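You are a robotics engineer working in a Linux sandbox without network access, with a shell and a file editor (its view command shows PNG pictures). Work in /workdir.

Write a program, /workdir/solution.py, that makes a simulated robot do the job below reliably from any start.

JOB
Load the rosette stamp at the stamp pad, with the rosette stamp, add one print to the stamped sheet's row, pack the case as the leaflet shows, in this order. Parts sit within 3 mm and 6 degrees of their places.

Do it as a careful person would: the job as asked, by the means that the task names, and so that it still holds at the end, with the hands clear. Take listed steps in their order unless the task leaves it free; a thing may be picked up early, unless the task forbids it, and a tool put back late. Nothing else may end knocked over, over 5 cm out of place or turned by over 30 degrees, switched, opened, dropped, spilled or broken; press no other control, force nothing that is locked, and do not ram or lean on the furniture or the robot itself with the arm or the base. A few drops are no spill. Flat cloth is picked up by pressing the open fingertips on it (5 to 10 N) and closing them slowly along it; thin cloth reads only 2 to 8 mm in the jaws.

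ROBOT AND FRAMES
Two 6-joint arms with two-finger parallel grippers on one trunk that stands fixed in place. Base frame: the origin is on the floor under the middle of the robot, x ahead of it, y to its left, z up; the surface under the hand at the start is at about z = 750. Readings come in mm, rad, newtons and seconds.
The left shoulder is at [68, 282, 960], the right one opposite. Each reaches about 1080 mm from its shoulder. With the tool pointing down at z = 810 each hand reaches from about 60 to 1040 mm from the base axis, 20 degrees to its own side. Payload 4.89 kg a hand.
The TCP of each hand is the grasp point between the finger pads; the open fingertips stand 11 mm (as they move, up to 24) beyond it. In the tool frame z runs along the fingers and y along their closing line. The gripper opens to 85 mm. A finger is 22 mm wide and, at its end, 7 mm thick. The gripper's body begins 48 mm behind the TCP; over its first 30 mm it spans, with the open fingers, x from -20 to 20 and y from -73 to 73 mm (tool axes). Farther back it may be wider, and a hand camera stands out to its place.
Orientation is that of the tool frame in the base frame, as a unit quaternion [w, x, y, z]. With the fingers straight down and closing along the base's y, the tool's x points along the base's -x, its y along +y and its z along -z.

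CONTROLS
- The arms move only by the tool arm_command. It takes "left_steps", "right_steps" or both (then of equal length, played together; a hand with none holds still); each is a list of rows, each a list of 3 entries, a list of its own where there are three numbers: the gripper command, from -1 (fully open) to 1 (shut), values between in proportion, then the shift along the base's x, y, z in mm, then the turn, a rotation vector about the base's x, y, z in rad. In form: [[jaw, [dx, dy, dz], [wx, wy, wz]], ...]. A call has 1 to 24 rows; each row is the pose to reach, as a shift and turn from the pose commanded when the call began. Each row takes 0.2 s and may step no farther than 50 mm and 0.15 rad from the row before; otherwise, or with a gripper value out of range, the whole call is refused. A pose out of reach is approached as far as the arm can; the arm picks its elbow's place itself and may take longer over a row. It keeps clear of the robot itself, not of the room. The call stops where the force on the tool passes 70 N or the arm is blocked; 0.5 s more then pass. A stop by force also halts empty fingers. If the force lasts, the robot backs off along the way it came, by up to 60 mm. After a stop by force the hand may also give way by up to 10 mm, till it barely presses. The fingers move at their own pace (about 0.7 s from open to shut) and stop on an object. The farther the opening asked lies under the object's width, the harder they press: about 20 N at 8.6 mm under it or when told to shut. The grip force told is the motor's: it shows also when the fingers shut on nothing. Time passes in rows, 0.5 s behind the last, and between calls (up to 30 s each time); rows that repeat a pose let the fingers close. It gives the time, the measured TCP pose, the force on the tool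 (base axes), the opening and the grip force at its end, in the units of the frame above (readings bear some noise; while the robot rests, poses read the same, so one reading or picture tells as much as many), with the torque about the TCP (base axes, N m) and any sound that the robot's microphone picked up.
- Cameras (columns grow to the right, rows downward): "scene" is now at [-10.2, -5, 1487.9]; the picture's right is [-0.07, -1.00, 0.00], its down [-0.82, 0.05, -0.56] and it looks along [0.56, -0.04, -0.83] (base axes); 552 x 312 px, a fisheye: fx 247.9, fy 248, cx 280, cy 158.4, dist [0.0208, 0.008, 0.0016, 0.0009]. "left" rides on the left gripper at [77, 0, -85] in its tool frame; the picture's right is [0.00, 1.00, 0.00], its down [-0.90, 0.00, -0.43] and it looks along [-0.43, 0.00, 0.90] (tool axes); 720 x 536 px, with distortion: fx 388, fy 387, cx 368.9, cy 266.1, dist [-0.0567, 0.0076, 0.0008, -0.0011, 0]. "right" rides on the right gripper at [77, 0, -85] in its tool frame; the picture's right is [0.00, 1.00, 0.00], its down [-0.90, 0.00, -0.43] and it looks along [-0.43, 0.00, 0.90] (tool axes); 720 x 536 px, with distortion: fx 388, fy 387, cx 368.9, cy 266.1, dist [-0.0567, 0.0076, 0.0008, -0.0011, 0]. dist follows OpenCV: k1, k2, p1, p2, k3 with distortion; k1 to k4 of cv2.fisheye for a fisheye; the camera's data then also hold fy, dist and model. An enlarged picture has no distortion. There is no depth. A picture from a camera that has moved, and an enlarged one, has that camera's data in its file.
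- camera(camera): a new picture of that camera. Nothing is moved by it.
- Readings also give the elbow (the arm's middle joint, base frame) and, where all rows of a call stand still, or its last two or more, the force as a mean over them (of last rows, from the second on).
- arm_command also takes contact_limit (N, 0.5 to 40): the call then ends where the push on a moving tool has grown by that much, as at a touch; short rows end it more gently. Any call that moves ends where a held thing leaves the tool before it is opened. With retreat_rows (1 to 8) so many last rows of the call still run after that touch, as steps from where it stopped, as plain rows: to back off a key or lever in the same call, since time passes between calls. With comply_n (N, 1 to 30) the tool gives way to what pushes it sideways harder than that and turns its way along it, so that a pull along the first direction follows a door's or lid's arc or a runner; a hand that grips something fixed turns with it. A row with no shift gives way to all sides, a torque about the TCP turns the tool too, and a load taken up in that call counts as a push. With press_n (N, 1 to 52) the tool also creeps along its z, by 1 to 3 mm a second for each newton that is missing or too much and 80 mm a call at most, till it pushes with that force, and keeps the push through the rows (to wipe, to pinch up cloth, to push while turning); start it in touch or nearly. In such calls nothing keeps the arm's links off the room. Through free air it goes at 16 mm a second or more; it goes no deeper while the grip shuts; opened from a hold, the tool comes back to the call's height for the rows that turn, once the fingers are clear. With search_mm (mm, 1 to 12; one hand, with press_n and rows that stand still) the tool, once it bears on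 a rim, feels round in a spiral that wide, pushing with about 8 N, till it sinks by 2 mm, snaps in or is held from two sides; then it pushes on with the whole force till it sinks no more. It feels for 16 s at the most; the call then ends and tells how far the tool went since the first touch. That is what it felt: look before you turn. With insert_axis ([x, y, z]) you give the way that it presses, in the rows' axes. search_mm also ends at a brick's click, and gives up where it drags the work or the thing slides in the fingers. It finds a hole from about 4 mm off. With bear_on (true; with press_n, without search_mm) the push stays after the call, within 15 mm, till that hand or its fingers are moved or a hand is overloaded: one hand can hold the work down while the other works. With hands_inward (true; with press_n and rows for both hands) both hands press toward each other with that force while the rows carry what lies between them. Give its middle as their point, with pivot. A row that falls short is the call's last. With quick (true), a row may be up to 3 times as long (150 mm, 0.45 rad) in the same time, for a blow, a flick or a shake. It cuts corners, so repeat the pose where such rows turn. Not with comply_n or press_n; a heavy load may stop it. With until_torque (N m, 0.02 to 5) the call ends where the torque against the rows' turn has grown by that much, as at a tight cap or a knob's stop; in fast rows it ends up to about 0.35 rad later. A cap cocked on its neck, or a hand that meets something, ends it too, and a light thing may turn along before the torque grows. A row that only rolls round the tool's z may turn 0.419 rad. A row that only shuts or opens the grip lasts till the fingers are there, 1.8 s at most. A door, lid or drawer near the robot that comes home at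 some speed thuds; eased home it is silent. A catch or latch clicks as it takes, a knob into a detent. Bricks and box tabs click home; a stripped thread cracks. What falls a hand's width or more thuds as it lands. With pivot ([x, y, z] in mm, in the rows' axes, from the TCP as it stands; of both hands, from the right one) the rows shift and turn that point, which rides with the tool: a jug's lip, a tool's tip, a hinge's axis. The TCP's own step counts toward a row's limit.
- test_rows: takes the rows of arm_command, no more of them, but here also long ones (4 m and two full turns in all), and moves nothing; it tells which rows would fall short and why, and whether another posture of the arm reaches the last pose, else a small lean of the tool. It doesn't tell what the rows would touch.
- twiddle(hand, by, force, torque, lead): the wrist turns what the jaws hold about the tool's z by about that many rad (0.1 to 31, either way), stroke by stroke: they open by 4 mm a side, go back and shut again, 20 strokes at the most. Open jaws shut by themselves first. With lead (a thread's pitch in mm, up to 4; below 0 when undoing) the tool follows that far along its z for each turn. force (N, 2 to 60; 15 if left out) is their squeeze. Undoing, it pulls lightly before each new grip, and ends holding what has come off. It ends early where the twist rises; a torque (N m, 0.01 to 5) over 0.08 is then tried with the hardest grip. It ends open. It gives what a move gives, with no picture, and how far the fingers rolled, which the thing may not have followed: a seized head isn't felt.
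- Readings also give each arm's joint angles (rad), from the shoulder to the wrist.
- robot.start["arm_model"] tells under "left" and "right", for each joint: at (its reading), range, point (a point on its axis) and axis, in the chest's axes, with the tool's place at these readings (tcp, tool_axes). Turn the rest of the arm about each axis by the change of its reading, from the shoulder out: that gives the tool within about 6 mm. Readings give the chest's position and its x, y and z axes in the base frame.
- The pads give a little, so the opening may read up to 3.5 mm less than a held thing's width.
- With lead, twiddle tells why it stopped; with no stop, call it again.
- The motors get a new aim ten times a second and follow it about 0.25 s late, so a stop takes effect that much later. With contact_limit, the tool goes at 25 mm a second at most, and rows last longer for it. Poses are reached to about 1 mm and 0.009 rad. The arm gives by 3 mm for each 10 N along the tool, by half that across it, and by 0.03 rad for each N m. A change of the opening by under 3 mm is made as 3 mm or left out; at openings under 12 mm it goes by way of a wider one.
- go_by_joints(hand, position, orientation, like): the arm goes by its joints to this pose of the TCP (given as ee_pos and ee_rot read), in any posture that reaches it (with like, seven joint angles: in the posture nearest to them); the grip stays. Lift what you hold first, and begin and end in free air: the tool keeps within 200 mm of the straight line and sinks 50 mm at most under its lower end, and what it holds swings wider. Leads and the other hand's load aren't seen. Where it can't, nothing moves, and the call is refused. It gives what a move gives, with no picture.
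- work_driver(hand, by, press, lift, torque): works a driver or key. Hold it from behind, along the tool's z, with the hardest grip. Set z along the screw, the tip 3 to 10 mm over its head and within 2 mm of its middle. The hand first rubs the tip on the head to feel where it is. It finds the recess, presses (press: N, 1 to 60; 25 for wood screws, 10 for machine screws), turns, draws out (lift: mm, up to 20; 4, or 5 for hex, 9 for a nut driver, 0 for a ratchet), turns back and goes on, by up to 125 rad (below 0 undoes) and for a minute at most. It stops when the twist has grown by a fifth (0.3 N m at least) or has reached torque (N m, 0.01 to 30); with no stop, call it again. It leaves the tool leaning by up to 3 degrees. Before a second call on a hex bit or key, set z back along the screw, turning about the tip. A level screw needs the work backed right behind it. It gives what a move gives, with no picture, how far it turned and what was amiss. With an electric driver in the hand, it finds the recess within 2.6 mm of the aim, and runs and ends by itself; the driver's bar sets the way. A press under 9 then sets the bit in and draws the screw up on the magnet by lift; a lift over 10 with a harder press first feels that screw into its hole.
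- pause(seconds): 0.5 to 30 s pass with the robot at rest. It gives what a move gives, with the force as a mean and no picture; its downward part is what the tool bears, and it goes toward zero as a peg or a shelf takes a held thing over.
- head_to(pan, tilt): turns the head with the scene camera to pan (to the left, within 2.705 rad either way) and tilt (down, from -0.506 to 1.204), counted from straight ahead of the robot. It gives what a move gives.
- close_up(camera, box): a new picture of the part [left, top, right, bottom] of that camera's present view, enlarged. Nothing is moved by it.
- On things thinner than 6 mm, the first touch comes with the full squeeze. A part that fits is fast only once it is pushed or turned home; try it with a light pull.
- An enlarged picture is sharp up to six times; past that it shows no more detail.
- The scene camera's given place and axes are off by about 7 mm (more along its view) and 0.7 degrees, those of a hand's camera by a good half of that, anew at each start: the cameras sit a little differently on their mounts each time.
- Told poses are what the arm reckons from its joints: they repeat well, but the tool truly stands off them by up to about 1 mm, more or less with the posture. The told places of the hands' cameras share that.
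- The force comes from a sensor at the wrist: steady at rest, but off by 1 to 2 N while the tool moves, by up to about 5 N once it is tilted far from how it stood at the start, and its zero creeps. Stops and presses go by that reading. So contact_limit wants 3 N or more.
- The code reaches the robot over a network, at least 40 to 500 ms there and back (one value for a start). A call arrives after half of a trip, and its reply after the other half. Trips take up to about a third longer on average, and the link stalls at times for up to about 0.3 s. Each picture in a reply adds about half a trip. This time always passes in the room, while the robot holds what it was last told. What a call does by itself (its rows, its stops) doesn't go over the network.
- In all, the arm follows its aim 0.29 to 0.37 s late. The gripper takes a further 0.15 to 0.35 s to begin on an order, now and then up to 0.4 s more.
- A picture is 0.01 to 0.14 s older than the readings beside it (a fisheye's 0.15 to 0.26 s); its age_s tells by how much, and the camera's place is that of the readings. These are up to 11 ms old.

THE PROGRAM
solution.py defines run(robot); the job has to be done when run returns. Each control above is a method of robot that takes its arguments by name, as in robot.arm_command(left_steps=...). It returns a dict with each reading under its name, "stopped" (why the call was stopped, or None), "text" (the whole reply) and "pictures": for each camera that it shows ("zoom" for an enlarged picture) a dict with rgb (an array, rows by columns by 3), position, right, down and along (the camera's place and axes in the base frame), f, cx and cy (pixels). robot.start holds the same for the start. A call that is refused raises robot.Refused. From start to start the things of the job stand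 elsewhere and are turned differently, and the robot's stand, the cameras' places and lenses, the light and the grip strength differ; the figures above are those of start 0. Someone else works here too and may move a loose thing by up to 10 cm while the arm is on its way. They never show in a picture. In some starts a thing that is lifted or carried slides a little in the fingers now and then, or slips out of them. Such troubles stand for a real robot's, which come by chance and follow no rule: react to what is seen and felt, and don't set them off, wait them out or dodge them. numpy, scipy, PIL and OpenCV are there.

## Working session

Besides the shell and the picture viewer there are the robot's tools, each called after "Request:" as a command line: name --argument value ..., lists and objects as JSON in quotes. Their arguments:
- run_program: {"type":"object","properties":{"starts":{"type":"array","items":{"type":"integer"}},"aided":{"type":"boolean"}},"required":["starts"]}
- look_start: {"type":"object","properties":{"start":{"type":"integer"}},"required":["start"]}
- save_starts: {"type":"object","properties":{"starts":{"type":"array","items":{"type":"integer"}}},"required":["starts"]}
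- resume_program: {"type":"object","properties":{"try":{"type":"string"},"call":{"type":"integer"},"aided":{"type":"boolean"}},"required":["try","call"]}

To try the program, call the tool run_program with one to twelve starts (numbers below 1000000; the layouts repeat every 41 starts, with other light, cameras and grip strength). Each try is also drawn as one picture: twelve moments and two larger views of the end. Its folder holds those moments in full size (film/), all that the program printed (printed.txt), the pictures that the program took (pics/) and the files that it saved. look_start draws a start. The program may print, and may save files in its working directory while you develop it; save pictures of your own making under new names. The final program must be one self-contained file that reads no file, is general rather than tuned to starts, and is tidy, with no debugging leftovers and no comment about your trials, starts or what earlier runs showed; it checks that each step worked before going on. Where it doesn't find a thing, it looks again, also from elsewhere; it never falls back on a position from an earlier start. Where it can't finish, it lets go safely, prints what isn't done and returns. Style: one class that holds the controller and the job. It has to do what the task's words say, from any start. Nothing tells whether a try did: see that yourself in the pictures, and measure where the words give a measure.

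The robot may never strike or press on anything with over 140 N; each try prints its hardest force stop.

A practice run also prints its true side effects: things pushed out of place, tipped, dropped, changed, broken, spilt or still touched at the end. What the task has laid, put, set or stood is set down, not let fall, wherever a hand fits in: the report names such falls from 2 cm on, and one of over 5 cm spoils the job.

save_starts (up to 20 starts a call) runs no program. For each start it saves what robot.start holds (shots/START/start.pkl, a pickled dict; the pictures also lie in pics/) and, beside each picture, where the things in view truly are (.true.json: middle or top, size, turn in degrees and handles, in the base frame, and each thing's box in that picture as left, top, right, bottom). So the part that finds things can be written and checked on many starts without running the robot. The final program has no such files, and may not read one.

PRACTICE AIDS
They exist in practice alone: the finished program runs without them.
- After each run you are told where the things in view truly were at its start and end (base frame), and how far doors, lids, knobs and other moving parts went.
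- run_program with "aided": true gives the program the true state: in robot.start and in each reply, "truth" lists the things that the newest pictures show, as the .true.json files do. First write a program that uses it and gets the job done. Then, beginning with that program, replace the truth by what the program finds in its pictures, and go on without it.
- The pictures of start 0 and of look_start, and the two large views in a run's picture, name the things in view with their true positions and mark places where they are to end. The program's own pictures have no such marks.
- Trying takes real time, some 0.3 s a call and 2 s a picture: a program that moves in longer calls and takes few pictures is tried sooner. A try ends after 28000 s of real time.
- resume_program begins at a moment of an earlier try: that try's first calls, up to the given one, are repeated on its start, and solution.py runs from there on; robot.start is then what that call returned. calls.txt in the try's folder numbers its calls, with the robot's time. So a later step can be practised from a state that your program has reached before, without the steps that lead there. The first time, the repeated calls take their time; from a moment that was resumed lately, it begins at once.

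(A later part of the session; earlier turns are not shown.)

```bash
cd /workdir && cat src/e_finding.py src/f_handling.py
```

```text
    # ------------------------------------------------------------ finding things

    def note(self, name, where):
        """Record a thing's pose; what is packed goes along with the case."""
        for other in self.packed if name == "case" else ():
            self.at[other] = where @ inverse(self.at["case"]) @ self.at[other]
        self.at[name] = unspun(where) if toppled(where) else where
        self.first_at.setdefault(name, where)

    def footings(self, name, where):
        """The heights at which a thing may stand at a place."""
        if name in PLACES and clearance(level(where[None, :2, 3], DESK + 2), [(SHAPES["case"], self.at["case"])]) < 0:
            return [DESK + PLACES[name][2, 3], DESK + DECK]
        return [DESK + 2, DESK] if name == "lid" else [DESK]

    def measure(self, view, name, guess):
        """A thing's pose near a guess, level on its footing unless the picture says otherwise, and its fit."""
        fits = [(*self.fit(view, name, levelled(guess, z), STANDING, 7), z) for z in self.footings(name, guess)]
        where, quality, _ = max(fits, key=lambda found: found[1] - 0.1 * abs(found[0][2, 3] - found[2]))
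        if quality < 0.93 and name not in ("case", "sheet"):
            axes = [(0, 0), *polar([0.13] * 4), *polar([0.28] * 8), *polar([0.45] * 8)]
            starts = [raised(start, max(0.0, DESK - transform(start, SHAPES[name].corners)[:, 2].min()))
                      for start in tipped(where, where @ pose(z=12), axes)]
            askew, gain = self.best_fit(view, name, starts, ASKEW, [7])
            if gain > quality + (0.2 if name == "hood" or tilt(askew) < 0.06 else 0.06):
                return askew, gain
        return where, quality

    def measure_stamp(self, view, name, guess, radius):
        """A stamp's pose, if it shows within a radius of a guess: its label tells its place, its outline its tilt."""
        def outline_fit(label):
            return self.fit(view, name, label @ inverse(TOP), TIPPED, 2.0, label)

        for label in label_places(view, guess @ TOP, radius):
            where, quality = None, 0.5
            for start in tipped(label, label, [(0, 0), *polar([0.2] * 6)]):
                fitted, share = outline_fit(fit_shape(view, PLAIN_RING, start, SHIFTED, (1.0, 0.7, 0.5))[0])
                if share > quality + 0.05:
                    where, quality = fitted, share
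                if quality > 0.93:
                    break
            if where is not None:
                score, label = read_emblem(view, fit_shape(view, PLAIN_RING, where @ TOP, SHIFTED, (0.7, 0.5))[0], name)
                if score > 0.85:
                    exact = fit_shape(view, LABELS[name], label, SHIFTED + TIPPED, (0.4, 0.3, 0.2))[0]
                    return outline_fit(pose(*(exact - label)[:3, 3]) @ label)[0]
        return None

    def standing_stamp(self, view, name, guess, radius):
        """Measure a stamp that is not held and record its pose; false if it does not show near the guess."""
        where = self.measure_stamp(view, name, guess, radius)
        if where is not None:
            top = where @ TOP
            self.note(name, where if tilt(where) > 0.1 else levelled(top, top[2, 3] - STAMP_HEIGHT))
        return where is not None

    def fallen_stamp(self, view, name, guess):
        """Measure a stamp that leans or lies on its side and record its pose; false if none shows near the guess."""
        fits = [self.fit(view, name, middle @ pose(z=z, yaw=turn) @ stance, ASKEW, 5, raised(middle, z + 12))
                for z in (0, DECK, HOOD_ROOF)
                for middle in colour_places(view, COLOURS[name], guess[:3, 3], 40, z + 14)[:1]
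                for turn, stance in product(turns(16), (LEANING, LYING))]
        fits = [(where, quality) for where, quality in fits
                if quality > 0.6 and clearance(transform(where, SHAPES[name].corners), self.obstacles(name)) > -3]
        for where, quality in sorted(fits, key=lambda found: -found[1])[:3]:
            if toppled(where) and quality > 0.85:
                self.note(name, where)
                return True
            if not toppled(where) and self.standing_stamp(view, name, where, 6):
                return True
        return False

    def still_there(self, view, name):
        """Measure a thing anew near its known pose; false if it is no longer there."""
        known = self.at[name]
        if name in WELLS and not toppled(known):
            return self.standing_stamp(view, name, known, 4)
        flat = tilt(known) < 0.04
        if flat:
            known = levelled(known, min(self.footings(name, known), key=lambda z: abs(z - known[2, 3])))
        where, quality = self.best_fit(view, name, [known], STANDING if flat else ASKEW, (2.5, 4))
        if quality > GOOD_FIT[name] and apart(where, known) < 4:
            self.note(name, where)
            return True
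        return False

    def confirm(self, hand, name):
        """Look at a thing from where the hand is; false if it is no longer where it was."""
        return self.still_there(self.look_at(hand, name, self.at[name]), name)

    def search(self, hand, name):
        """Yield guesses at a thing's pose, each with its picture: round where it was last seen, round its
        part of the desk, and on all sides of that. No place is offered more than twice."""
        points = [self.at[name][:2, 3]] if name in self.at else []
        points += list(np.array([(0, 0), (0, 200), (-200, 0), (0, -200)]) + ZONES[name])
        offered = []
        if not self.held[hand]:
            self.jaws[hand] = JAWS
        for number, (x, y) in enumerate(points):
            point = np.array([x, y, DESK])
            self.face(hand, point, OVERVIEW, 0.6 * (number % 2))
            view = self.look(hand)
            for guess in self.guesses(view, name, point):
                if sum(apart(guess, other) < 25 for other in offered) < 2:
                    offered.append(guess)
                    yield view, guess

    def glimpse(self, hand, name):
        """Get a big thing's rough pose, for which the camera need not be calibrated."""
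        for view, guess in self.search(hand, name):
            where, quality = self.fit(view, name, guess, ROUGHLY, 8)
            if quality > 0.6:
                return self.note(name, where)
        raise Setback(f"the {name} is nowhere to be seen")

    def find(self, hand, name):
        """Look for a thing, from elsewhere too, until its pose is known; gives the picture that shows it."""
        examine = self.examine_stamp if name in COLOURS else self.examine
        known = [(None, self.at[name])] if name in self.at else []
        for (_, guess), turn in zip(chain(known, self.search(hand, name)), cycle((0.0, -0.5, 0.5))):
            view = examine(hand, name, guess, turn)
            if view:
                return view
        raise Setback(f"the {name} is nowhere to be seen")

    def guesses(self, view, name, point):
        """The likeliest poses of a thing in a wide picture of what lies round a point."""
        if name in COLOURS:
            places = colour_places(view, COLOURS[name], point, 260)
            places.sort(key=lambda where: clearance(raised(where, 6)[None, :3, 3], self.others(name)) < 6)
        elif name == "hood":
            knobs = colour_places(view, WOOD, point, 260, height=50)[:3]
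            places = [where for knob in knobs for where in sketch_places(view, SHAPES[name], knob[:3, 3], 3)[:1]]
        else:
            places = sketch_places(view, SHAPES[name], point, 200)
        return [where for where in places if not self.off_limits(view, where)][:3]

    def off_limits(self, view, where):
        """Whether what shows at a place is on or behind the leaflet, or far aside among the desk's other tools."""
        if "leaflet" not in self.at:
            return False
        eye, point = transform(inverse(self.at["leaflet"]), [view.camera[:3, 3], raised(where, 14)[:3, 3]])
        return (abs(where[1, 3] - self.at["sheet"][1, 3]) > WORK_WIDTH / 2 or point[1] > 130
                or pierces(SHAPES["leaflet"].parts[0], eye, point[None], 0.0)[0])

    def examine(self, hand, name, guess, turn):
        """Measure a box-like thing from close by; gives the picture if it is near the guess."""
        middle = np.r_[guess[:2, 3], DESK + 10]
        across = wrap(heading(guess) + np.pi / 2 - posture(hand, hand_pose(*middle))[0], np.pi)
        distance = OVERVIEW if name == "sheet" else 150 + 0.8 * SHAPES[name].radius
        self.face(hand, middle, distance, np.clip(across, -0.8, 0.8) + turn, -0.26 if name == "hood" else -0.1)
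        view = self.look_at(hand, name, guess)
        starts = [guess]
        if name in ("pad", "lid"):
            starts.append(guess @ pose(y=-6 * (name == "lid"), yaw=np.pi))
            if name in self.at:
                starts = [max(starts, key=lambda start: np.cos(heading(start) - heading(self.at[name])))]
        where, quality = max((self.measure(view, name, start) for start in starts), key=lambda found: found[1])
        if quality > GOOD_FIT[name]:
            self.note(name, where)
            return view
        return None

    def examine_stamp(self, hand, name, guess, turn):
        """Measure and read the stamp near a guess from close by; gives the picture if it is the one asked for."""
        self.face(hand, np.r_[guess[:2, 3], DESK + 4], 185, turn)
        view = self.look_at(hand, name, levelled(guess, DESK + 4))
        twins = sorted((other for other in WELLS if COLOURS[other] == COLOURS[name]), key=lambda other: other != name)
        for height, twin in product((4, 19, 34), twins):
            if self.standing_stamp(view, twin, levelled(guess, DESK + height), 20):
                return view if twin == name else None
        return view if self.fallen_stamp(view, name, guess) else None

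    def note_stamps(self, hand, names):
        """Note roughly where some stamps stand, so that the fingers keep clear of them."""
        point = np.r_[ZONES[names[0]], DESK]
        self.face(hand, point, OVERVIEW)
        view = self.look(hand)
        for name in names:
            for where in self.guesses(view, name, point)[:1]:
                self.at[name] = where

    def bare_spots(self, hand, middle, radius):
        """The places round a point that have bare desk within a radius, the nearest first."""
        self.face(hand, middle, 340)
        grain = 4.0
        image, shown = rectify(self.look(hand), pose(*middle), 240, grain)
        contrast = tones(image) - np.median(tones(image)[shown], axis=0)
        bare = shown & (contrast[..., 0] < 0.55) & (np.linalg.norm(contrast[..., 1:], axis=-1) < 0.3)
        bare = cv2.copyMakeBorder(cv2.medianBlur(bare.astype(np.uint8), 3)[1:-1, 1:-1], *[1] * 4, cv2.BORDER_CONSTANT)
        room = cv2.distanceTransform(bare, cv2.DIST_L2, 5) * grain
        shifts = np.argwhere(room > radius)[:, ::-1] * grain - 240
        return [middle[:2] + shift for shift in sorted(shifts, key=np.linalg.norm)]

    def free_spot(self, name, aside):
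        """A free spot for a thing in front of the sheet, if possible so far to the left of the sheet's middle."""
        hand = self.holder(name) or self.nearer_hand(name)
        radius = max(SHAPES[name].radius, 35) + 25
        for left in (aside, 200, 30) if hand == "left" else (30, 130):
            for x, y in self.bare_spots(hand, transform(self.at["sheet"], [-left, -235, 0]), radius):
                if clearance(level(circle(radius - 20, x, y), DESK + 5), self.others(None)) >= 20:
                    return pose(x, y, DESK)
        raise Setback("there is no free spot on the desk")

    def prints(self, hand, place):
        """The middles of the prints that show near a place on the sheet, in the sheet's frame."""
        centre, grain = self.at["sheet"] @ place, 0.5
        image, shown = rectify(self.look_close(hand, centre[:3, 3], 58), centre, 75, grain)
        outline = transform(inverse(place), level(rectangle(207, 294), 0))[:, :2]
        paper = shown & (painted([([outline], 1)], 75, grain, 0) > 0.99)
        if not paper.any():
            return []
        ink = tones(image)[..., 2]
        ink = np.where(paper, ink - np.median(ink[paper]), 0)
        pattern = painted([([circle(PRINT)], 1), ([circle(0.65 * PRINT)], 0.3)], PRINT + 3, grain, 0)
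        score = match(ink, pattern, np.ones_like(pattern), [0.0])[0]
        depth = cv2.matchTemplate(ink, (pattern - pattern.mean()) / pattern.var() / pattern.size, cv2.TM_CCORR)
        score[depth < 0.02] = 0
        return [transform(place, [*(cells * grain), 0])[:2] for value, cells, _ in peaks(score, 8, 30) if value > 0.5]

    # ------------------------------------------------------------ handling things

    def obstacles(self, name, later=False):
        """What the hand and a thing have to keep clear of, now or once the earlier parts are packed."""
        things = [(SHAPES[other], where) for other, where in self.at.items() if other not in (name, "sheet")]
        if later and name in WELLS:
            things += [(SHAPES["lid"], self.at["case"] @ PLACES["lid"])]
        return things + [(TABLE, np.eye(4))]

    def strain(self, hand, tool, opening, obstacles):
        """How awkward a tool pose is; infinite if the arm cannot take it or the hand hits something."""
        _, stretch, roll = posture(hand, tool)
        stretch = max(stretch, posture(hand, raised(tool, 50))[1])
        if stretch > FULL_STRETCH or abs(roll) > WRIST_ROLL or tilt(tool @ DOWNWARD) > FULL_LEAN:
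            return np.inf
        room = clearance(transform(tool, hand_points(opening)), obstacles)
        if room < 0.5:
            return np.inf
        return max(0.0, stretch - EASY_STRETCH) / 12 + max(0.0, 5 - room) / 3 + 0.15 * roll ** 2

    def best_place(self, hand, name, grip, base, places, later=False):
        """Of the places on a base, the least awkward one for a grip, with its strain."""
        opening, obstacles = SHAPES[name].width + 9, self.obstacles(name, later)
        frame = self.at[base] if base else np.eye(4)
        return min(((self.strain(hand, frame @ place @ grip, opening, obstacles), place) for place in places),
                   key=lambda option: option[0])

    def distrust(self, hand, tool):
        """A cost for a grip with the fingers where they have missed before, and for a hand posed as it was then."""
        return sum(2 * (apart(tool, missed) < 15 and abs(tool[:3, 1] @ missed[:3, 1]) > 0.9)
                   + (apart(tool, missed) < 60 and other == hand and np.trace(tool[:3, :3].T @ missed[:3, :3]) > 2.7)
                   for other, missed in self.misses)

    def choose_grip(self, name, stations):
        """The least awkward free hand and grip for taking a thing and bringing it to each station,
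        a (base, places) pair."""
        best, choice = np.inf, None
        for grip, hand in product(sorted(SHAPES[name].grips, key=lambda grip: grip[2, 2]), self.free_hands()):
            cost = (4 * (np.pi - tilt(grip)) + 1.5 * (name == "pad" and abs(grip[0, 3]) > 15)
                    + self.resting[hand] + self.distrust(hand, self.at[name] @ grip))
            for base, places in [(name, [np.eye(4)])] + stations:
                if cost < best:
                    cost += self.best_place(hand, name, grip, base, places, later=base == "case")[0]
            if cost < best:
                best, choice = cost, (hand, grip)
        return choice

    def pick(self, hand, name, grip):
        model = SHAPES[name]
        self.jaws[hand] = model.width + 9
        self.travel(hand, raised(self.at[name] @ grip, 50))
        unmoved = self.confirm(hand, name)
        target = self.at[name] @ grip
        if not unmoved:
            self.misses.append((hand, target))
            raise Setback(f"the {name} is not where it was seen")
        blocked = self.feel(hand, raised(target, 25), target, stride=5, limit=7)
        if not blocked:
            self.set_jaws(hand, 0.0)
        if blocked or abs(self.opening(hand) - model.width) > 3.5:
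            self.misses.append((hand, target))
            self.set_jaws(hand, model.width + 9)
            self.move(hand, raised(self.tool(hand), 50))
            raise Setback(f"the fingers did not {'get down to' if blocked else 'close on'} the {name}")
        origin = self.at.pop(name)
        self.held[hand] = Record(name=name, model=model, origin=origin, pose=inverse(self.tool(hand)) @ origin)
        self.packed.discard(name)
        lifted = self.tool(hand)
        self.move(hand, raised(lifted, 8), raised(lifted, 16), raised(lifted, 34), stride=6)

    def carry(self, hand, where):
        """Bring the held thing over a pose, as low as is safe on the way."""
        load = self.held[hand]
        target = where @ inverse(load.pose)
        points = np.vstack([hand_points(round(load.model.width)), transform(load.pose, load.model.skin)])
        obstacles = self.obstacles(load.name)
        for height in (42, 52, 68, 90):
            ends = [raised(end, DESK + height - (end @ load.pose)[2, 3]) for end in (self.tool(hand), target)]
            if all(clearance(transform(step, points), obstacles) > 7 for step in self.line(hand, *ends, 12.0)):
                break
        self.travel(hand, raised(target, DESK + 42 - where[2, 3]), ends[1][2, 3])

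    def inspect_hold(self, hand):
        """Measure how the held thing sits in the fingers: by its label if that can be read, else by its outline."""
        load, tool = self.held[hand], self.tool(hand)
        guess, stamp = tool @ load.pose, load.name in WELLS
        view = self.look_at(hand, load.name, guess)
        readings = (self.measure_stamp(view, load.name, raised(guess, -slide), 12) for slide in (0, 4, 8) if stamp)
        where = next((reading for reading in readings if reading is not None), None)
        if where is None:
            pads = tool @ pose(z=15)
            starts = tipped(guess, pads, [(0, pitch) for pitch in (0, -0.12, 0.12, -0.24, 0.24)])
            if load.name == "hood":
                starts += [guess @ pose(y=slide, yaw=twist)
                           for slide, twist in product((0, -7, 7), (0, -0.08, 0.08, -0.16, 0.16))][1:]
            where, quality = self.best_fit(view, load.name, starts, 2 * IN_JAWS, (1.5, 4, 8), pads)
            if quality < (0.85 if stamp else 0.55):
                self.put_back(hand)
                raise Setback(f"the {load.name} cannot be made out in the fingers")
        load.pose = inverse(tool) @ where

    def hover(self, hand, base, places):
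        """Hold the thing over a place on a base; gives the tool pose at which it would stand there."""
        load = self.held[hand]
        for _ in range(TRIES):
            strain, place = self.best_place(hand, load.name, inverse(load.pose), base, places)
            if strain == np.inf:
                self.put_back(hand)
                raise Setback(f"the {load.name} cannot be brought to its place in this grip")
            self.carry(hand, self.at[base] @ place if base else place)
            if base is None:
                load.origin = place
            if base is None or self.confirm(hand, base):
                self.inspect_hold(hand)
                return (self.at[base] @ place if base else place) @ inverse(load.pose)
            self.find(hand, base)
        raise Setback(f"the {base} does not stay where it was seen")

    def put(self, hand, base, places):
        """Set the held thing down at one of the places on a base. A stamp is let go just short of touching,
        so that it leaves no mark; anything else once it is felt to stand there. A thing that catches on a
        rim is tried a little to each side."""
        load = self.held[hand]
        entry, end = (7, 1.0) if load.name in WELLS else (13, -2.5)
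        for aside in ([], polar([0.9] * 4), polar([1.3] * 6)):
            seat = self.hover(hand, base, places)
            self.move(hand, raised(seat, entry + 12), raised(seat, entry + 1), stride=6)
            for x, y in [(0, 0), *aside]:
                aim = pose(x, y) @ seat
                self.feel(hand, raised(aim, entry), raised(aim, end), stride=1.05, limit=4)
                if self.tool(hand)[2, 3] - seat[2, 3] < 2.7:
                    return self.let_go(hand)
                self.move(hand, raised(aim, entry + 1), stride=3)
        self.put_back(hand)
        raise Setback(f"the {load.name} does not go into its place")

    def put_back(self, hand):
        """Set the held thing down by feel where it was taken from, or on the free spot it was brought to."""
        load = self.held[hand]
        self.carry(hand, load.origin)
        self.feel(hand, raised(load.origin, -8) @ inverse(load.pose), stride=2, limit=4)
        self.let_go(hand)

    def let_go(self, hand):
        load, self.held[hand] = self.held[hand], None
        self.at[load.name] = self.tool(hand) @ load.pose
        self.set_jaws(hand, load.model.width + 9)
        tool = self.tool(hand)
        self.move(hand, raised(tool, 10), raised(tool, 25), raised(tool, 60), stride=12)

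    def press(self, hand, seat, force=10.0):
        """Press straight down for a moment, from over the tool pose at which the touch is expected."""
        self.move(hand, raised(seat, 14), raised(seat, 3), stride=6)
        unloaded, reached = self.lift_force(hand), 0.0
        self.feel(hand, raised(seat, -1.5), stride=1.0, limit=force)
        for _ in range(6):
            reached = self.lift_force(hand) - unloaded
            if reached > force - 1 or abs(self.tool(hand)[2, 3] - seat[2, 3]) > 2.8:
                break
            self.move(hand, raised(self.tool(hand), -min(GIVE * (force - reached), 2.5)), stride=1.0)
        self.play(hand, [self.tool(hand)] * 3)
        miss = abs(self.tool(hand)[2, 3] - seat[2, 3])
        self.move(hand, raised(self.tool(hand), 12), raised(self.tool(hand), 36), stride=4)
        if reached < 0.7 * force or miss > 2.8:
            raise Setback("the stamp could not be pressed down")
```

```bash
cd /workdir && cat src/g_job.py; cat tools/off.py tools/dev.py tools/all.py tools/drop.py tools/vw.py; cat /tmp/a.py
```

```text
    # ------------------------------------------------------------ the job

    def nearer_hand(self, name):
        """The free hand that is better placed for looking at a thing."""
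        place = self.at[name][:2, 3] if name in self.at else ZONES[name]
        return min(self.free_hands(),
                   key=lambda hand: np.linalg.norm(place - SHOULDER[:2] * [1, SIDE[hand]]) + 100 * self.resting[hand])

    def holder(self, name):
        return next((hand for hand, load in self.held.items() if load and load.name == name), None)

    def take(self, name, stations, relay=True):
        """Have a thing in a grip that suits the stations, by way of a free spot if need be; gives the hand."""
        if not self.holder(name):
            self.find(self.nearer_hand(name), name)
            if toppled(self.at[name]):
                self.stand_up(name)
            choice = self.choose_grip(name, stations)
            if relay and (not choice or self.distrust(choice[0], self.at[name] @ choice[1]) > 3):
                self.set_aside(name)
                return self.take(name, stations, relay=False)
            if not choice:
                raise Setback(f"there is no way to take the {name}")
            self.pick(choice[0], name, choice[1])
        return self.holder(name)

    def stand_up(self, name):
        """Set a toppled stamp down on a free spot, so nearly upright that it rights itself. Where no grip
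        allows that, it is first laid down there, within easier reach."""
        spot = self.free_spot(name, 30)
        for stance in (pose(z=7, pitch=0.7), pose(z=9, pitch=0.9), LYING):
            places = [spot @ pose(yaw=turn) @ stance for turn in turns(12)]
            choice = self.choose_grip(name, [(None, places)])
            if choice:
                hand, grip = choice
                self.pick(hand, name, grip)
                self.held[hand].origin = self.best_place(hand, name, grip, None, places)[1]
                self.put_back(hand)
                self.find(hand, name)
                break
        if toppled(self.at[name]):
            raise Setback(f"the {name} lies on its side")

    def set_aside(self, name, aside=30):
        """Move a thing to a free spot of the desk, turned about as it will lie in the case."""
        spot = self.free_spot(name, aside)
        places = [spot @ pose(yaw=heading(self.at["case"]) + turn) for turn in (0, -0.6, 0.6, -1.2, 1.2)]
        hand = self.take(name, [(None, places)], relay=False)
        if name == "lid" and "pad" not in self.at:
            self.note("pad", self.held[hand].origin @ inverse(LID_ON_PAD))
        self.put(hand, None, places)

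    def plan_print(self):
        """Find the sheet and its row of prints, and work out where the next one belongs."""
        view = self.find("left", "sheet")
        if abs(wrap(heading(self.at["sheet"]) + np.pi / 2)) > np.pi / 2:
            self.note("sheet", self.at["sheet"] @ pose(yaw=np.pi))
        starts = [self.at["sheet"] @ pose(x, y) for x, y in product(range(-30, 130, 30), (175, 195, 215))]
        self.note("leaflet", self.best_fit(view, "leaflet", starts, 4 * STANDING, [20])[0])
        for x, y in product((-50, 50), (120, -120, 0)):
            self.face("left", transform(self.at["sheet"], [x, y, 0]), 220)
            if not self.confirm("left", "sheet"):
                raise Setback("the sheet has been moved")
            row = np.array(self.prints("left", pose(x, y)))
            if len(row) > 1:
                axis, place = np.argmax(np.ptp(row, axis=0)), row.mean(axis=0)
                pitch = np.ptp(row[:, axis]) / (len(row) - 1)
                place[axis] -= np.sign(place[axis]) * pitch * (len(row) + 1) / 2
                self.print_place = pose(*place)
                return
        raise Setback("the sheet shows no row of prints")

    def paper(self, height=0.0):
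        """The places on the sheet for the stamp that is to print."""
        return "sheet", [self.print_place @ pose(z=height, yaw=turn) for turn in turns(12)]

    def load_stamp(self):
        hand = self.take("rosette", [self.paper()])
        self.press(hand, self.hover(hand, "pad", [pose(0, -1, FELT, turn) for turn in turns(12)]))

    def press_print(self):
        """Stand the stamp on the sheet and press on its top. Unlike a held stamp it then lies quite flat,
        and does not push the paper aside."""
        hand = self.take("rosette", [self.paper()])
        footing = np.clip(self.held[hand].origin[2, 3] - self.at["sheet"][2, 3], 0, 1.5)
        self.put(hand, *self.paper(footing + PAPER_GAP))
        if not (self.confirm(hand, "sheet") and self.confirm(hand, "rosette")):
            self.find(hand, "sheet")
            self.find(hand, "rosette")
        stamp = self.at["rosette"]
        if apart(stamp, self.at["sheet"] @ self.print_place) > 1.8 or tilt(stamp) > 0.05:
            raise Setback("the stamp does not stand in the row")
        tops = [levelled(stamp, DESK) @ pose(yaw=turn) @ pinch(0, 11 * np.cos(lean), STAMP_HEIGHT, 0, lean)
                for lean in (0.25, 0.4, 0.55) for turn in turns(24)]
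        top = min(tops, key=lambda tool: self.strain(hand, tool, 0, self.obstacles("rosette")) - 4 * tilt(tool))
        self.jaws[hand] = 0.0
        self.move(hand, raised(self.tool(hand), 10), raised(top, 45))
        self.pressed = True
        self.press(hand, top)

    def print_shows(self):
        """Lift the stamp off the sheet and look for the new print."""
        hand = self.take("rosette", [])
        self.face(hand, (self.at["sheet"] @ self.print_place)[:3, 3], 200)
        if not self.confirm(hand, "sheet"):
            self.find(hand, "sheet")
            raise Setback("the sheet has been moved")
        return any(apart(pose(*middle), self.print_place) < 8 for middle in self.prints(hand, self.print_place))

    def make_print(self):
        """Load the rosette stamp and print with it; a press is repeated only if it has left no print."""
        if not (self.pressed and self.persist(self.print_shows)):
            self.persist(self.load_stamp)
            self.press_print()
            if not self.persist(self.print_shows):
                raise Setback("the stamp has left no print")

    def station(self, name):
        """The places in the case at which a part is right; the lid goes between the pad and the bay's walls."""
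        place = PLACES[name]
        if name == "lid":
            place = inverse(self.at["case"]) @ self.at["pad"] @ LID_ON_PAD
            place = pose(BAY + 0.6 * (place[0, 3] - BAY), place[1, 3], PLACES["lid"][2, 3], heading(place))
        return "case", [place @ pose(yaw=turn) for turn in turns(FOLDS[name])]

    def in_place(self, name):
        error = inverse(self.at["case"] @ self.station(name)[1][0]) @ self.at[name]
        room_for_lid = name != "pad" or np.abs(error[:2, 3]).max() < 1.5
        return (room_for_lid and np.linalg.norm(error[:2, 3]) < 2.2 and abs(error[2, 3]) < 3.0
                and tilt(error) < 0.05 and abs(wrap(heading(error), 2 * np.pi / FOLDS[name])) < 0.06)

    def pack(self, name):
        hand = self.take(name, [self.station(name)])
        self.put(hand, *self.station(name))
        self.still_there(self.find(hand, name), "case")
        if not self.in_place(name):
            raise Setback(f"the {name} does not sit right")
        self.packed.add(name)

    def check_contents(self):
        """See that all parts are still in their places, and pack again any that is not."""
        self.find("right", "case")
        for name in [name for name in PLACES if name not in ("pad", "hood")]:
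            if not (name in self.packed and self.confirm("right", name) and self.in_place(name)):
                self.packed.discard(name)
                self.find(self.nearer_hand(name), name)
                if self.in_place(name):
                    self.packed.add(name)
                else:
                    self.persist(self.pack, name)

    def close_case(self):
        """A hood that has come down wrongly on the case may have jolted the parts, and is first taken off again."""
        if not self.holder("hood"):
            self.find("right", "hood")
            if clearance(transform(self.at["hood"], SHAPES["hood"].skin), [(SHAPES["case"], self.at["case"])]) < 3:
                station = None, [self.first_at["hood"]]
                self.put(self.take("hood", [station], relay=False), *station)
            self.check_contents()
        self.pack("hood")

    def persist(self, step, *arguments):
        """Try a step again after a setback; each step carries on from how things then are."""
        for tries_left in reversed(range(TRIES)):
            try:
                return step(*arguments)
            except Setback as setback:
                if not tries_left:
                    raise
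                print(f"Trying again: {setback}.")

    def steps(self):
        def packing(*names):
            return [(f"pack the {name}", self.pack, name) for name in names]

        return [("find the case", self.calibrate, "right"),
                ("find the hood", self.find, "right", "hood"),
                ("calibrate the left camera", self.calibrate, "left"),
                ("find the row of prints", self.plan_print),
                ("find the rosette", self.find, "left", "rosette"),
                ("find the star", self.find, "left", "star"),
                ("take the lid off the pad", self.set_aside, "lid", 180),
                ("bring the pad within reach of both hands", self.set_aside, "pad"),
                ("load the rosette stamp and add the print", self.make_print),
                ("free both hands for packing", self.set_aside, "rosette", 300),
                *packing("pad", "lid", "rosette", "star"),
                ("find the stamps in the tray", self.note_stamps, "right", list(COLOURS)[2:]),
                *packing("heart", "sun", "moon", "flower", "arrow"),
                ("check the contents and put the hood on", self.close_case)]

    def withdraw(self):
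        """Set down whatever is held and take both hands clear."""
        for hand in sorted(SIDE, key=self.resting.get):
            with suppress(Setback, self.robot.Refused):
                if self.held[hand]:
                    self.persist(self.put_back, hand)
                self.persist(self.rest, hand)

    def work(self):
        steps = self.steps()
        try:
            for _, *step in steps[self.steps_done:]:
                self.persist(*step)
                self.steps_done += 1
            print("The print is made and the case is packed.")
        except (Setback, self.robot.Refused) as trouble:
            print(f"Stopped: {trouble}.")
            print("Not done: " + "; ".join(title for title, *_ in steps[self.steps_done:]) + ".")
        self.withdraw()


def run(robot):
    StampJob(robot).work()
# offline helpers: load the built program's namespace and the views of a log
import sys,pickle,glob,types,numpy as np,cv2,os
src=''.join(open(f).read() for f in sorted(glob.glob('/workdir/src/*.py')))
exec(src,globals())
np.set_printoptions(precision=2,suppress=True,linewidth=200)
def brief(T): return f"[{T[0,3]:.2f} {T[1,3]:.2f} {T[2,3]:.2f} | {np.degrees(heading(T)):.1f} t{np.degrees(tilt(T)):.1f}]"
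FULL={'case':'stamp case','pad':'stamp pad','lid':'stamp pad lid','hood':'clear hood','sheet':'stamped sheet'}
def true(reply,n):
    for t in reply.get('truth') or []:
        if t['name']==FULL.get(n,n+' stamp'): return pose(t['centre'][0],t['centre'][1],t['foot_top_z'][0],np.radians(t['yaw']))
def dec(r):
    r=dict(r); r['pictures']={k:{**p,'rgb':cv2.imdecode(p['rgb'],1)} for k,p in r.get('pictures',{}).items()}; return r
def load(run):
    log,extra=pickle.load(open(f'/workdir/runs/{run}/log.pkl','rb'))
    j=StampJob(types.SimpleNamespace(start=dec(log[0][2])))
    if isinstance(extra,dict) and "left" in extra: j.optics={h:np.r_[T[:3,3],Rotation.from_matrix(T[:3,:3]).as_rotvec(),0] for h,T in extra.items()}
    V={}
    for k,(n,a,r) in enumerate(log):
        j.state.update(r)
        if n in('camera','close_up') and a['camera'] in SIDE:
            def mk(r=r,a=a,st=dict(j.state),n=n,k=k):
                if k in extra: restore(j,extra[k])
                j.state=dict(st); v=j.as_view(a['camera'],dec(r)['pictures']['zoom' if n=='close_up' else a['camera']]); v.hand=a['camera']; v.reply=r; return v
            V[k]=mk
    return j,log,V,extra
def show(v,gain=None):
    g=gain or 255/np.percentile(v.rgb,99.5)
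    return np.ascontiguousarray((255*np.clip(v.rgb*g/255,0,1)**0.8).astype(np.uint8))
def dots(im,px,c=(0,255,0),r=1):
    for p in px: cv2.circle(im,(int(p[0]*16),int(p[1]*16)),int(r*16),c,-1,cv2.LINE_AA,4)
def overlay(v,name,T,screens=(),im=None,c=(0,255,0)):
    im=show(v) if im is None else im
    p,_,_=model_edges(v,SHAPES[name],T,screens); dots(im,project(v,transform(T,p)),c); return im
def sheet(ims,cols,w,out):
    ims=[cv2.resize(i,(w,int(i.shape[0]*w/i.shape[1])),interpolation=cv2.INTER_AREA) for i in ims]
    h=max(i.shape[0] for i in ims); M=np.zeros((h*-(-len(ims)//cols),w*cols,3),np.uint8)
    for k,i in enumerate(ims): M[(k//cols)*h:(k//cols)*h+i.shape[0],(k%cols)*w:(k%cols+1)*w]=i
    cv2.imwrite(out,M[...,::-1])
from scipy.spatial import cKDTree
from scipy.optimize import least_squares
def dimfit(views,make,p0,sig,T0,free=(1,1,1,0,0,1),scopes=(2,1.2,0.8,0.6),screens=(),perview=0.25):
    """joint fit of dims, one pose, and a small camera shift per view"""
    names=list(p0); n=len(names); fr=np.array(free,float)*[3,3,3,.03,.03,.03]
    x=np.zeros(n+6+3*len(views)); S=np.r_[[sig.get(k,1.0) for k in names],fr,np.full(3*len(views),perview)]
    def un(x):
        y=x*S; m=make(**{k:p0[k]+y[i] for i,k in enumerate(names)}); T=T0@offset(y[n:n+6])
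        return m,[pose(*y[n+6+3*i:n+9+3*i])@T for i in range(len(views))],T
    for sc in scopes:
        m,Ts,_=un(x); E=[seen_edges(v,m,T,screens,sc) for v,T in zip(views,Ts)]
        def res(x):
            m,Ts,_=un(x); m.spacing*=0.7; out=[]
            for v,T,e in zip(views,Ts,E):
                p,d,_=model_edges(v,m,T,()); px=project(v,transform(T,p)); t=project(v,transform(T,p+0.1*d))-px; t/=np.linalg.norm(t,axis=1,keepdims=True); nn=np.c_[t[:,1],-t[:,0]]
                _,i=cKDTree(np.c_[px,nn*3*e.scale]).query(np.c_[e.found,e.inward*3*e.scale])
                out.append(np.sum((px[i]-e.found)*nn[i],1)/e.scale*e.weight)
            return np.concatenate(out)
        for it in range(3):
            r=res(x); J=np.array([(res(x+0.05*(np.arange(len(x))==k))-r)/0.05 if S[k] else 0*r for k in range(len(x))]).T
            J=np.clip(J,-8*S,8*S) if False else J
            w=1/(1+(r/(sc/3))**2)**2/0.5**2
            x=x-np.linalg.solve(J.T@(J*w[:,None])+np.eye(len(x)),J.T@(w*r)+x)
    m,Ts,T=un(x); y=x*S
    print({k:round(p0[k]+y[i],2) for i,k in enumerate(names)},brief(T),'med',np.median(np.abs(res(x))).round(3)); print(y[n+6:].reshape(-1,3).T)
    return m,Ts
def ov(v,m,T):
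    im=show(v); p,_,_=model_edges(v,m,T,()); dots(im,project(v,transform(T,p)),(255,0,0)); return im
def restore(j,blob):
    d=pickle.loads(blob); d['held']={h:l and Record(name=l[0],model=SHAPES[l[0]],pose=l[1],origin=l[2] if len(l)>2 else None) for h,l in d['held'].items()}; vars(j).update(d)
def fmt(x):
    if isinstance(x,np.ndarray) and x.shape==(4,4): return brief(x)
    if isinstance(x,(float,np.floating)): return f'{x:.2f}'
    if isinstance(x,(tuple,list)): return '('+' '.join(fmt(y) for y in x)+')'
    return str(x)
# dev.py [run call [patch]] : build the traced program, optionally resuming with the snapshot after that call
import sys,glob,pickle,os,py_compile
a=sys.argv[1:]; blob=None; patch='{}'
if a:
    log,X=pickle.load(open(f'/workdir/runs/{a[0]}/log.pkl','rb')); blob=X[int(a[1])+1]; patch=a[2] if len(a)>2 else '{}'
s=''.join(open(f).read() for f in sorted(glob.glob('/workdir/src/*.py'))+['/workdir/tools/rec.py'])
s+=f"RESUME={blob!r}\nPATCH={patch}\nMAXGUESS={os.environ.get('G',3)}\nMAXSET={os.environ.get('S',3)}\n"+open('/workdir/tools/'+os.environ.get('TAIL','all.py')).read()
open('/workdir/solution.py','w').write(s); py_compile.compile('/workdir/solution.py',doraise=True)
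class Abort(Exception): pass
def run(robot):
    if RESUME:
        robot.start['pictures']={h:robot.camera(camera=h)['pictures'][h] for h in SIDE}
    R,j=traced(robot); t0=time.time()
    if RESUME:
        restore(j,RESUME); vars(j).update(PATCH)
    n=[0]; f=j.search
    def search(h,name):
        for k,x in enumerate(f(h,name)):
            if k>=MAXGUESS: raise Abort('search')
            yield x
    j.search=search; init=Setback.__init__
    def count(s,*a):
        init(s,*a); n[0]+=1; note(f'#{len(R.log)-1} SETBACK',*a)
        if n[0]>MAXSET: raise Abort('setbacks')
    Setback.__init__=count
    try: j.work()
    except Exception: traceback.print_exc(limit=-3,file=__import__('sys').stdout)
    finally: R.save(); print('real',round(time.time()-t0),'cpu',round(time.process_time()),'pictures',sum(x[0] in('camera','close_up') for x in R.log),round(sum(x[2].get('real',0) for x in R.log if x[0] in('camera','close_up'))))
class Abort(Exception): pass
def run(robot):
    if RESUME:
        robot.start['pictures']={h:robot.camera(camera=h)['pictures'][h] for h in SIDE}
    R,j=traced(robot); t0=time.time()
    if RESUME:
        restore(j,RESUME); vars(j).update(PATCH)
    n=[0]; f=j.search
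    def search(h,name):
        for k,x in enumerate(f(h,name)):
            if k>=MAXGUESS: raise Abort('search')
            yield x
    j.search=search; init=Setback.__init__
    def count(s,*a):
        init(s,*a); n[0]+=1; note(f'#{len(R.log)-1} SETBACK',*a)
        if n[0]>MAXSET: raise Abort('setbacks')
    Setback.__init__=count
    rng=np.random.default_rng(int(robot.start['pictures']['left']['rgb'].sum())%100000)
    travel=j.travel; carry=j.carry; on=[False]; drops=[0]
    def c(h,w):
        on[0]=not toppled(j.held[h].origin) and tilt(w)<0.3
        try: carry(h,w)
        finally: on[0]=False
    def t(h,target,height=TRAVEL_HEIGHT):
        l=j.held[h]
        if on[0] and drops[0]<6 and apart(j.tool(h),target)>30 and rng.random()<{"pad":.25,"lid":.25,"hood":.5}.get(l.name,.2):
            drops[0]+=1; on[0]=False
            j.rest("left" if h=="right" else "right"); j.resting[h]=False
            up,over=(raised(e,max(0.0,height-e[2,3])) for e in (j.tool(h),target))
            way=j.line(h,up,over,10.0); at=way[min(len(way)-1,int(rng.random()*1.1*len(way)))]
            j.move(h,up,up,at,stride=30.0); lay=l.name in WELLS and rng.random()<0.4
            if lay:
                b=(j.tool(h)@l.pose); c0=[b@offset([0,0,0,*(b[:3,:3].T@j.tool(h)[:3,1]*s)])@inverse(b)@j.tool(h) for s in(1.15,-1.15)]
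                c0=min(c0,key=lambda T:posture(h,T)[1]+900*tilt(T@DOWNWARD))
                j.move(h,raised(j.tool(h),40),raised(c0,40),stride=10.0)
            note(f'#{len(R.log)-1} DROP',l.name,'laid' if lay else '',brief(j.tool(h)@l.pose))
            j.jaws[h]=l.model.width+(18 if lay else 7); j.play(h,[j.tool(h)]*4)
            if lay: j.move(h,raised(j.tool(h),40))
            j.set_jaws(h,0.0)
        travel(h,target,height)
    j.carry=c; j.travel=t
    try: j.work()
    except Exception: traceback.print_exc(limit=-3,file=__import__('sys').stdout)
    finally: R.save(); print('real',round(time.time()-t0),'cpu',round(time.process_time()))
# vw.py run cols width call[:name[,name]] ...  -> /tmp/m.png (overlay of the believed poses after the picture)
import sys; sys.path.insert(0,'/workdir/tools')
from off import *
j,log,V,X=load(sys.argv[1]); ims=[]
for a in sys.argv[4:]:
    k,*n=a.split(':'); k=int(k); v=V[k](); im=show(v)
    if k+1 in X: restore(j,X[k+1])
    for m in (n[0].split(',') if n else []):
        l=j.held[v.hand]; T=v.tool@l.pose if l and l.name==m else j.at.get(m)
        if T is not None: overlay(v,m,T,j.others(m),im)
    cv2.putText(im,str(k),(5,25),0,0.9,(255,255,0),2); ims.append(im)
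sheet(ims,int(sys.argv[2]),int(sys.argv[3]),'/tmp/m.png')
import sys; sys.path.insert(0,'/workdir/tools')
from off import *
run=sys.argv[1]; j,log,V,X=load(run)
for k in range(int(sys.argv[2]),int(sys.argv[3])+1):
    n,a,r=log[k]
    if n=='arm_command':
        h='left' if 'left_steps' in a else 'right'
        prev=next(log[i][2] for i in range(k-1,-1,-1) if h+'_ee_pos' in log[i][2])
        rows=a[h+'_steps']
        print(k,h,len(rows),'jaw%.2f'%rows[-1][0],'cmd',np.array(rows[-1][1]),'err',np.array(r[h+'_ee_pos'])-prev[h+'_ee_pos']-np.array(rows[-1][1]),'pos',np.array(r[h+'_ee_pos']),'F',r[h+'_ft_force'],'M',r[h+'_moment'],'op',r[h+'_opening'],(r['stopped'] or '')[:60])
    else: print(k,n,a)
```

```bash
cd /workdir && grep -n "" runs/029_start141/trace.txt | sed -n 1,400p | grep -n -i "lid\|SETBACK\|DROP\|pad" | cut -c1-220 | head -90
```

```text
10:10:#43 t87 exam lid True [793.4 246.2 752.3 | -87.7 t0.0] 0.97 true [794.0, 246.0] 752.0 -88.0 t0
11:11:#43 t87 grip lid ('left', [0.0, -0.0, 0.0], [52.0, 0.0, 25.0])
12:12:#45 t94  still lid True [793.7 246.0 752.2 | -87.7 t0.0] 0.96 true [794.0, 246.0] 752.0 -88.0 t0
13:13:#50 t105  hold lid [0.36 0.04 0.33] [ 0.06 -0.13  0.1 ] 1.00 63.2 true [537.0, 190.0] 792.0 -22.0 t0
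16:16:#58 t121 exam pad True [794.5 246.3 750.1 | -88.0 t0.0] 0.99 true [795.0, 246.0] 750.0 -88.0 t0
17:17:#58 t121 grip pad ('left', [0.0, -0.0, 0.0], [-0.0, 0.0, 23.0])
18:18:#60 t126  still pad True [794.5 246.1 750.6 | -88.0 t0.0] 0.99 true [795.0, 246.0] 750.0 -88.0 t0
19:19:#65 t137  hold pad [0.12 0.1  0.13] [-0.24 -1.09 -0.23] 0.78 60.5 true [537.0, 40.0] 791.0 -22.0 t0
24:24:#78 t167  still pad True [536.4 40.9 750.9 | -21.9 t0.0] 0.94 true [537.0, 40.0] 750.0 -22.0 t0
42:42:#122 t244 exam pad True [536.1 41.5 750.1 | -22.0 t0.0] 0.96 true [536.0, 41.0] 750.0 -22.0 t0
43:43:#122 t244 grip pad ('left', [0.0, -0.0, 0.0], [-0.0, 0.0, 23.0])
44:44:#124 t248  still pad True [536.2 41.3 750.3 | -22.1 t0.0] 0.99 true [536.0, 41.0] 750.0 -22.0 t0
46:46:#130 t260  hold pad [ 0.21 -0.19  0.18] [-0.22  0.02  0.01] 0.83 60.5 true [594.0, -193.0] 792.0 -91.0 t0
48:48:#136 t275 exam pad True [594.0 -192.8 755.9 | -90.6 t0.0] 1.00 true [595.0, -193.0] 756.0 -91.0 t0
50:50:#136 t275 PLACED pad True [0.07 0.04 0.71] 0.07 0.02
51:51:#138 t279 exam lid True [537.2 190.5 750.5 | -22.1 t0.0] 1.00 true [538.0, 190.0] 750.0 -22.0 t0
52:52:#138 t279 grip lid ('left', [0.0, -0.0, 0.0], [52.0, 0.0, 25.0])
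53:53:#140 t283  still lid True [537.4 190.0 750.4 | -22.0 t0.0] 1.00 true [538.0, 190.0] 750.0 -22.0 t0
55:55:#146 t296  hold lid [0.08 0.07 0.75] [ 0.1  -0.11  0.09] 0.90 63.2 true [593.0, -192.0] 792.0 -91.0 t0
58:58:#152 t305  hold lid [-0.29 -0.12 -0.05] [ 0.05 -0.14 -0.01] 0.87 63.2 true [592.0, -193.0] 792.0 -91.0 t0
65:65:#166 t334  hold lid [ 0.15 -0.01  0.09] [0.07 0.08 0.11] 0.87 63.2 true [593.0, -194.0] 792.0 -91.0 t0
74:74:#185 SETBACK the lid does not go into its place
75:75:>> Trying again: the lid does not go into its place.
76:76:#187 t385 exam lid True [537.2 189.8 750.4 | -21.9 t0.0] 1.00 true [538.0, 190.0] 750.0 -22.0 t0
77:77:#187 t385 grip lid ('left', [0.0, -0.0, 0.0], [52.0, 0.0, 25.0])
78:78:#189 t388  still lid True [537.0 189.9 750.1 | -21.9 t0.0] 1.00 true [538.0, 190.0] 750.0 -22.0 t0
80:80:#195 t401  hold lid [-0.34 -0.43  0.39] [ 0.17 -0.16  0.28] 0.88 63.2 true [593.0, -194.0] 792.0 -91.0 t0
83:83:#201 t409  hold lid [-0.09 -0.08  0.02] [-0.02  0.03  0.11] 0.87 63.2 true [593.0, -193.0] 792.0 -91.0 t0
90:90:#215 t431  hold lid [-0.09  0.06  0.01] [-0.03 -0.08  0.01] 0.86 63.2 true [592.0, -193.0] 792.0 -91.0 t0
99:99:#234 SETBACK the lid does not go into its place
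100:100:>> Trying again: the lid does not go into its place.
101:101:#236 t478 exam lid True [536.8 190.0 750.4 | -22.0 t0.0] 1.00 true [537.0, 190.0] 750.0 -22.0 t0
102:102:#236 t478 grip lid ('left', [0.0, -0.0, 0.0], [52.0, 0.0, 25.0])
103:103:#238 t482  still lid True [536.8 190.2 750.3 | -22.0 t0.0] 1.00 true [537.0, 190.0] 750.0 -22.0 t0
104:104:#242 DROP lid  [582.9 -134.0 792.3 | -81.0 t0.1]
105:105:#244 SETBACK the lid slipped out of the fingers
106:106:>> Trying again: the lid slipped out of the fingers.
107:107:#247 t507 exam lid True [585.6 -145.0 760.3 | -85.8 t12.0] 1.00 true [586.0, -144.0] 750.0 -86.0 t12
108:108:#247 t507 grip lid ('right', [180.0, -0.0, 0.0], [-52.0, 0.0, 25.0])
109:109:#249 t512  still lid True [586.2 -145.4 760.5 | -85.7 t11.9] 1.00 true [586.0, -144.0] 750.0 -86.0 t12
110:110:#253 DROP lid  [592.4 -192.9 792.1 | -90.8 t0.0]
111:111:#255 SETBACK the lid slipped out of the fingers
112:112:>> Trying again: the lid slipped out of the fingers.
113:113:#257 t530 exam lid True [591.9 -189.3 767.5 | -86.1 t4.0] 0.97 true [592.0, -189.0] 763.0 -86.0 t4
114:114:#257 t530 grip lid ('right', [180.0, -0.0, 0.0], [-52.0, 0.0, 25.0])
115:115:#259 t535  still lid True [592.4 -189.8 767.5 | -86.0 t3.9] 0.96 true [592.0, -189.0] 763.0 -86.0 t4
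117:117:#265 t545  hold lid [ 0.41 -0.29  0.29] [-0.35  0.23 -0.36] 0.99 63.2 true [592.0, -192.0] 791.0 -90.0 t1
120:120:#271 t554  hold lid [-0.05 -0.07  0.01] [-0.02 -0.05  0.  ] 0.99 63.2 true [593.0, -193.0] 791.0 -91.0 t0
127:127:#285 t580  hold lid [ 0.2   0.13 -1.37] [-0.03  1.62  0.02] 1.00 63.2 true [593.0, -193.0] 791.0 -91.0 t2
136:136:#304 SETBACK the lid does not go into its place
137:137:>> Trying again: the lid does not go into its place.
138:138:#306 t630 exam lid True [591.8 -189.6 767.4 | -85.8 t3.9] 0.97 true [592.0, -189.0] 763.0 -86.0 t4
139:139:#306 t630 grip lid ('right', [180.0, -0.0, 0.0], [-52.0, 0.0, 25.0])
140:140:#308 t635  still lid True [592.6 -190.1 767.4 | -85.8 t3.8] 0.97 true [592.0, -189.0] 763.0 -86.0 t4
142:142:#314 t644  hold lid [ 0.41  0.2  -0.1 ] [-0.27  0.1   0.06] 0.98 63.2 true [593.0, -193.0] 791.0 -91.0 t0
145:145:#320 t652  hold lid [ 0.85 -0.01 -3.11] [-0.01  4.07 -0.16] 1.00 63.2 true [594.0, -193.0] 791.0 -91.0 t4
148:148:#328 t671 exam lid True [592.1 -192.8 764.6 | -91.0 t7.4] 0.99 true [593.0, -192.0] 757.0 -91.0 t8
150:150:#328 t671 PLACED lid False [-0.76 -0.49  6.83] -0.30 7.44
151:151:#328 SETBACK the lid does not sit right
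152:152:>> Trying again: the lid does not sit right.
153:153:#330 t674 exam lid True [592.1 -192.5 764.7 | -91.0 t7.5] 0.99 true [593.0, -192.0] 757.0 -91.0 t8
154:154:#330 t674 grip lid ('right', [180.0, -0.0, 0.0], [52.0, -0.0, 25.0])
155:155:#332 t679  still lid True [592.2 -193.3 764.4 | -91.0 t7.5] 0.95 true [593.0, -192.0] 757.0 -91.0 t8
157:157:#338 t689  hold lid [-0.02 -0.49 -0.46] [ 0.23 -0.11  0.15] 0.95 63.2 true [593.0, -192.0] 792.0 -91.0 t1
160:160:#344 t695  hold lid [-0.05 -0.14 -0.11] [ 0.2  -0.04  0.04] 0.96 63.2 true [593.0, -193.0] 791.0 -91.0 t0
167:167:#358 t715  hold lid [-0.1   0.13 -0.2 ] [ 0.    0.04 -0.02] 0.96 63.2 true [593.0, -193.0] 790.0 -91.0 t0
176:176:#377 SETBACK the lid does not go into its place
177:177:>> Trying again: the lid does not go into its place.
178:178:#379 t756 exam lid True [591.7 -192.4 764.6 | -91.1 t7.4] 0.98 true [592.0, -191.0] 757.0 -91.0 t8
179:179:#379 t756 grip lid ('right', [180.0, -0.0, 0.0], [52.0, -0.0, 25.0])
180:180:#381 t762  still lid True [591.8 -193.4 764.7 | -91.1 t7.6] 0.97 true [592.0, -191.0] 757.0 -91.0 t8
182:182:#387 t771  hold lid [-0.08  0.28 -0.18] [-0.12 -0.22  0.3 ] 0.95 63.2 true [593.0, -193.0] 791.0 -91.0 t0
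185:185:#393 t778  hold lid [ 0.11 -0.12  0.12] [ 0.08  0.09 -0.03] 0.94 63.2 true [593.0, -192.0] 790.0 -91.0 t1
192:192:#407 t798  hold lid [-0.05  0.05 -0.05] [ 0.01 -0.01 -0.01] 0.95 63.2 true [594.0, -193.0] 791.0 -91.0 t0
201:201:#426 SETBACK the lid does not go into its place
202:202:>> Trying again: the lid does not go into its place.
203:203:#428 t840 exam lid True [591.7 -192.8 763.8 | -91.5 t7.2] 0.99 true [592.0, -192.0] 757.0 -91.0 t7
204:204:#428 t840 grip lid ('right', [180.0, -0.0, 0.0], [52.0, -0.0, 25.0])
205:205:#430 t844  still lid True [592.0 -193.2 764.0 | -91.4 t7.5] 0.98 true [592.0, -192.0] 757.0 -91.0 t7
207:207:#436 t854  hold lid [ 0.15 -0.33 -0.13] [ 0.16 -0.19  0.19] 0.96 63.2 true [593.0, -193.0] 792.0 -91.0 t0
210:210:#442 t863  hold lid [-0.16  0.17 -0.2 ] [ 0.02 -0.15  0.05] 0.95 63.2 true [592.0, -192.0] 791.0 -90.0 t0
217:217:#456 t887  hold lid [0.1  0.3  0.08] [ 0.01  0.1  -0.13] 0.95 63.2 true [593.0, -192.0] 791.0 -91.0 t1
226:226:#475 SETBACK the lid does not go into its place
227:227:>> Trying again: the lid does not go into its place.
228:228:#477 t930 exam lid True [590.9 -192.3 758.5 | -91.2 t0.0] 0.99 true [592.0, -192.0] 758.0 -91.0 t0
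229:229:#477 t930 grip lid ('right', [180.0, -0.0, 0.0], [-52.0, 0.0, 25.0])
230:230:#479 t935  still lid True [591.8 -193.1 758.3 | -91.3 t0.0] 1.00 true [592.0, -192.0] 758.0 -91.0 t0
232:232:#485 t945  hold lid [ 1.42 -0.08 -0.2 ] [-0.04 -0.2   0.13] 1.00 63.2 true [593.0, -194.0] 792.0 -91.0 t0
235:235:#491 t954  hold lid [-0.18  0.2  -0.08] [ 0.04 -0.06 -0.01] 1.00 63.2 true [593.0, -193.0] 791.0 -91.0 t1
242:242:#505 t979  hold lid [ 0.94 -0.06 -4.11] [-0.14  5.21 -0.08] 1.00 63.2 true [593.0, -193.0] 791.0 -91.0 t6
```

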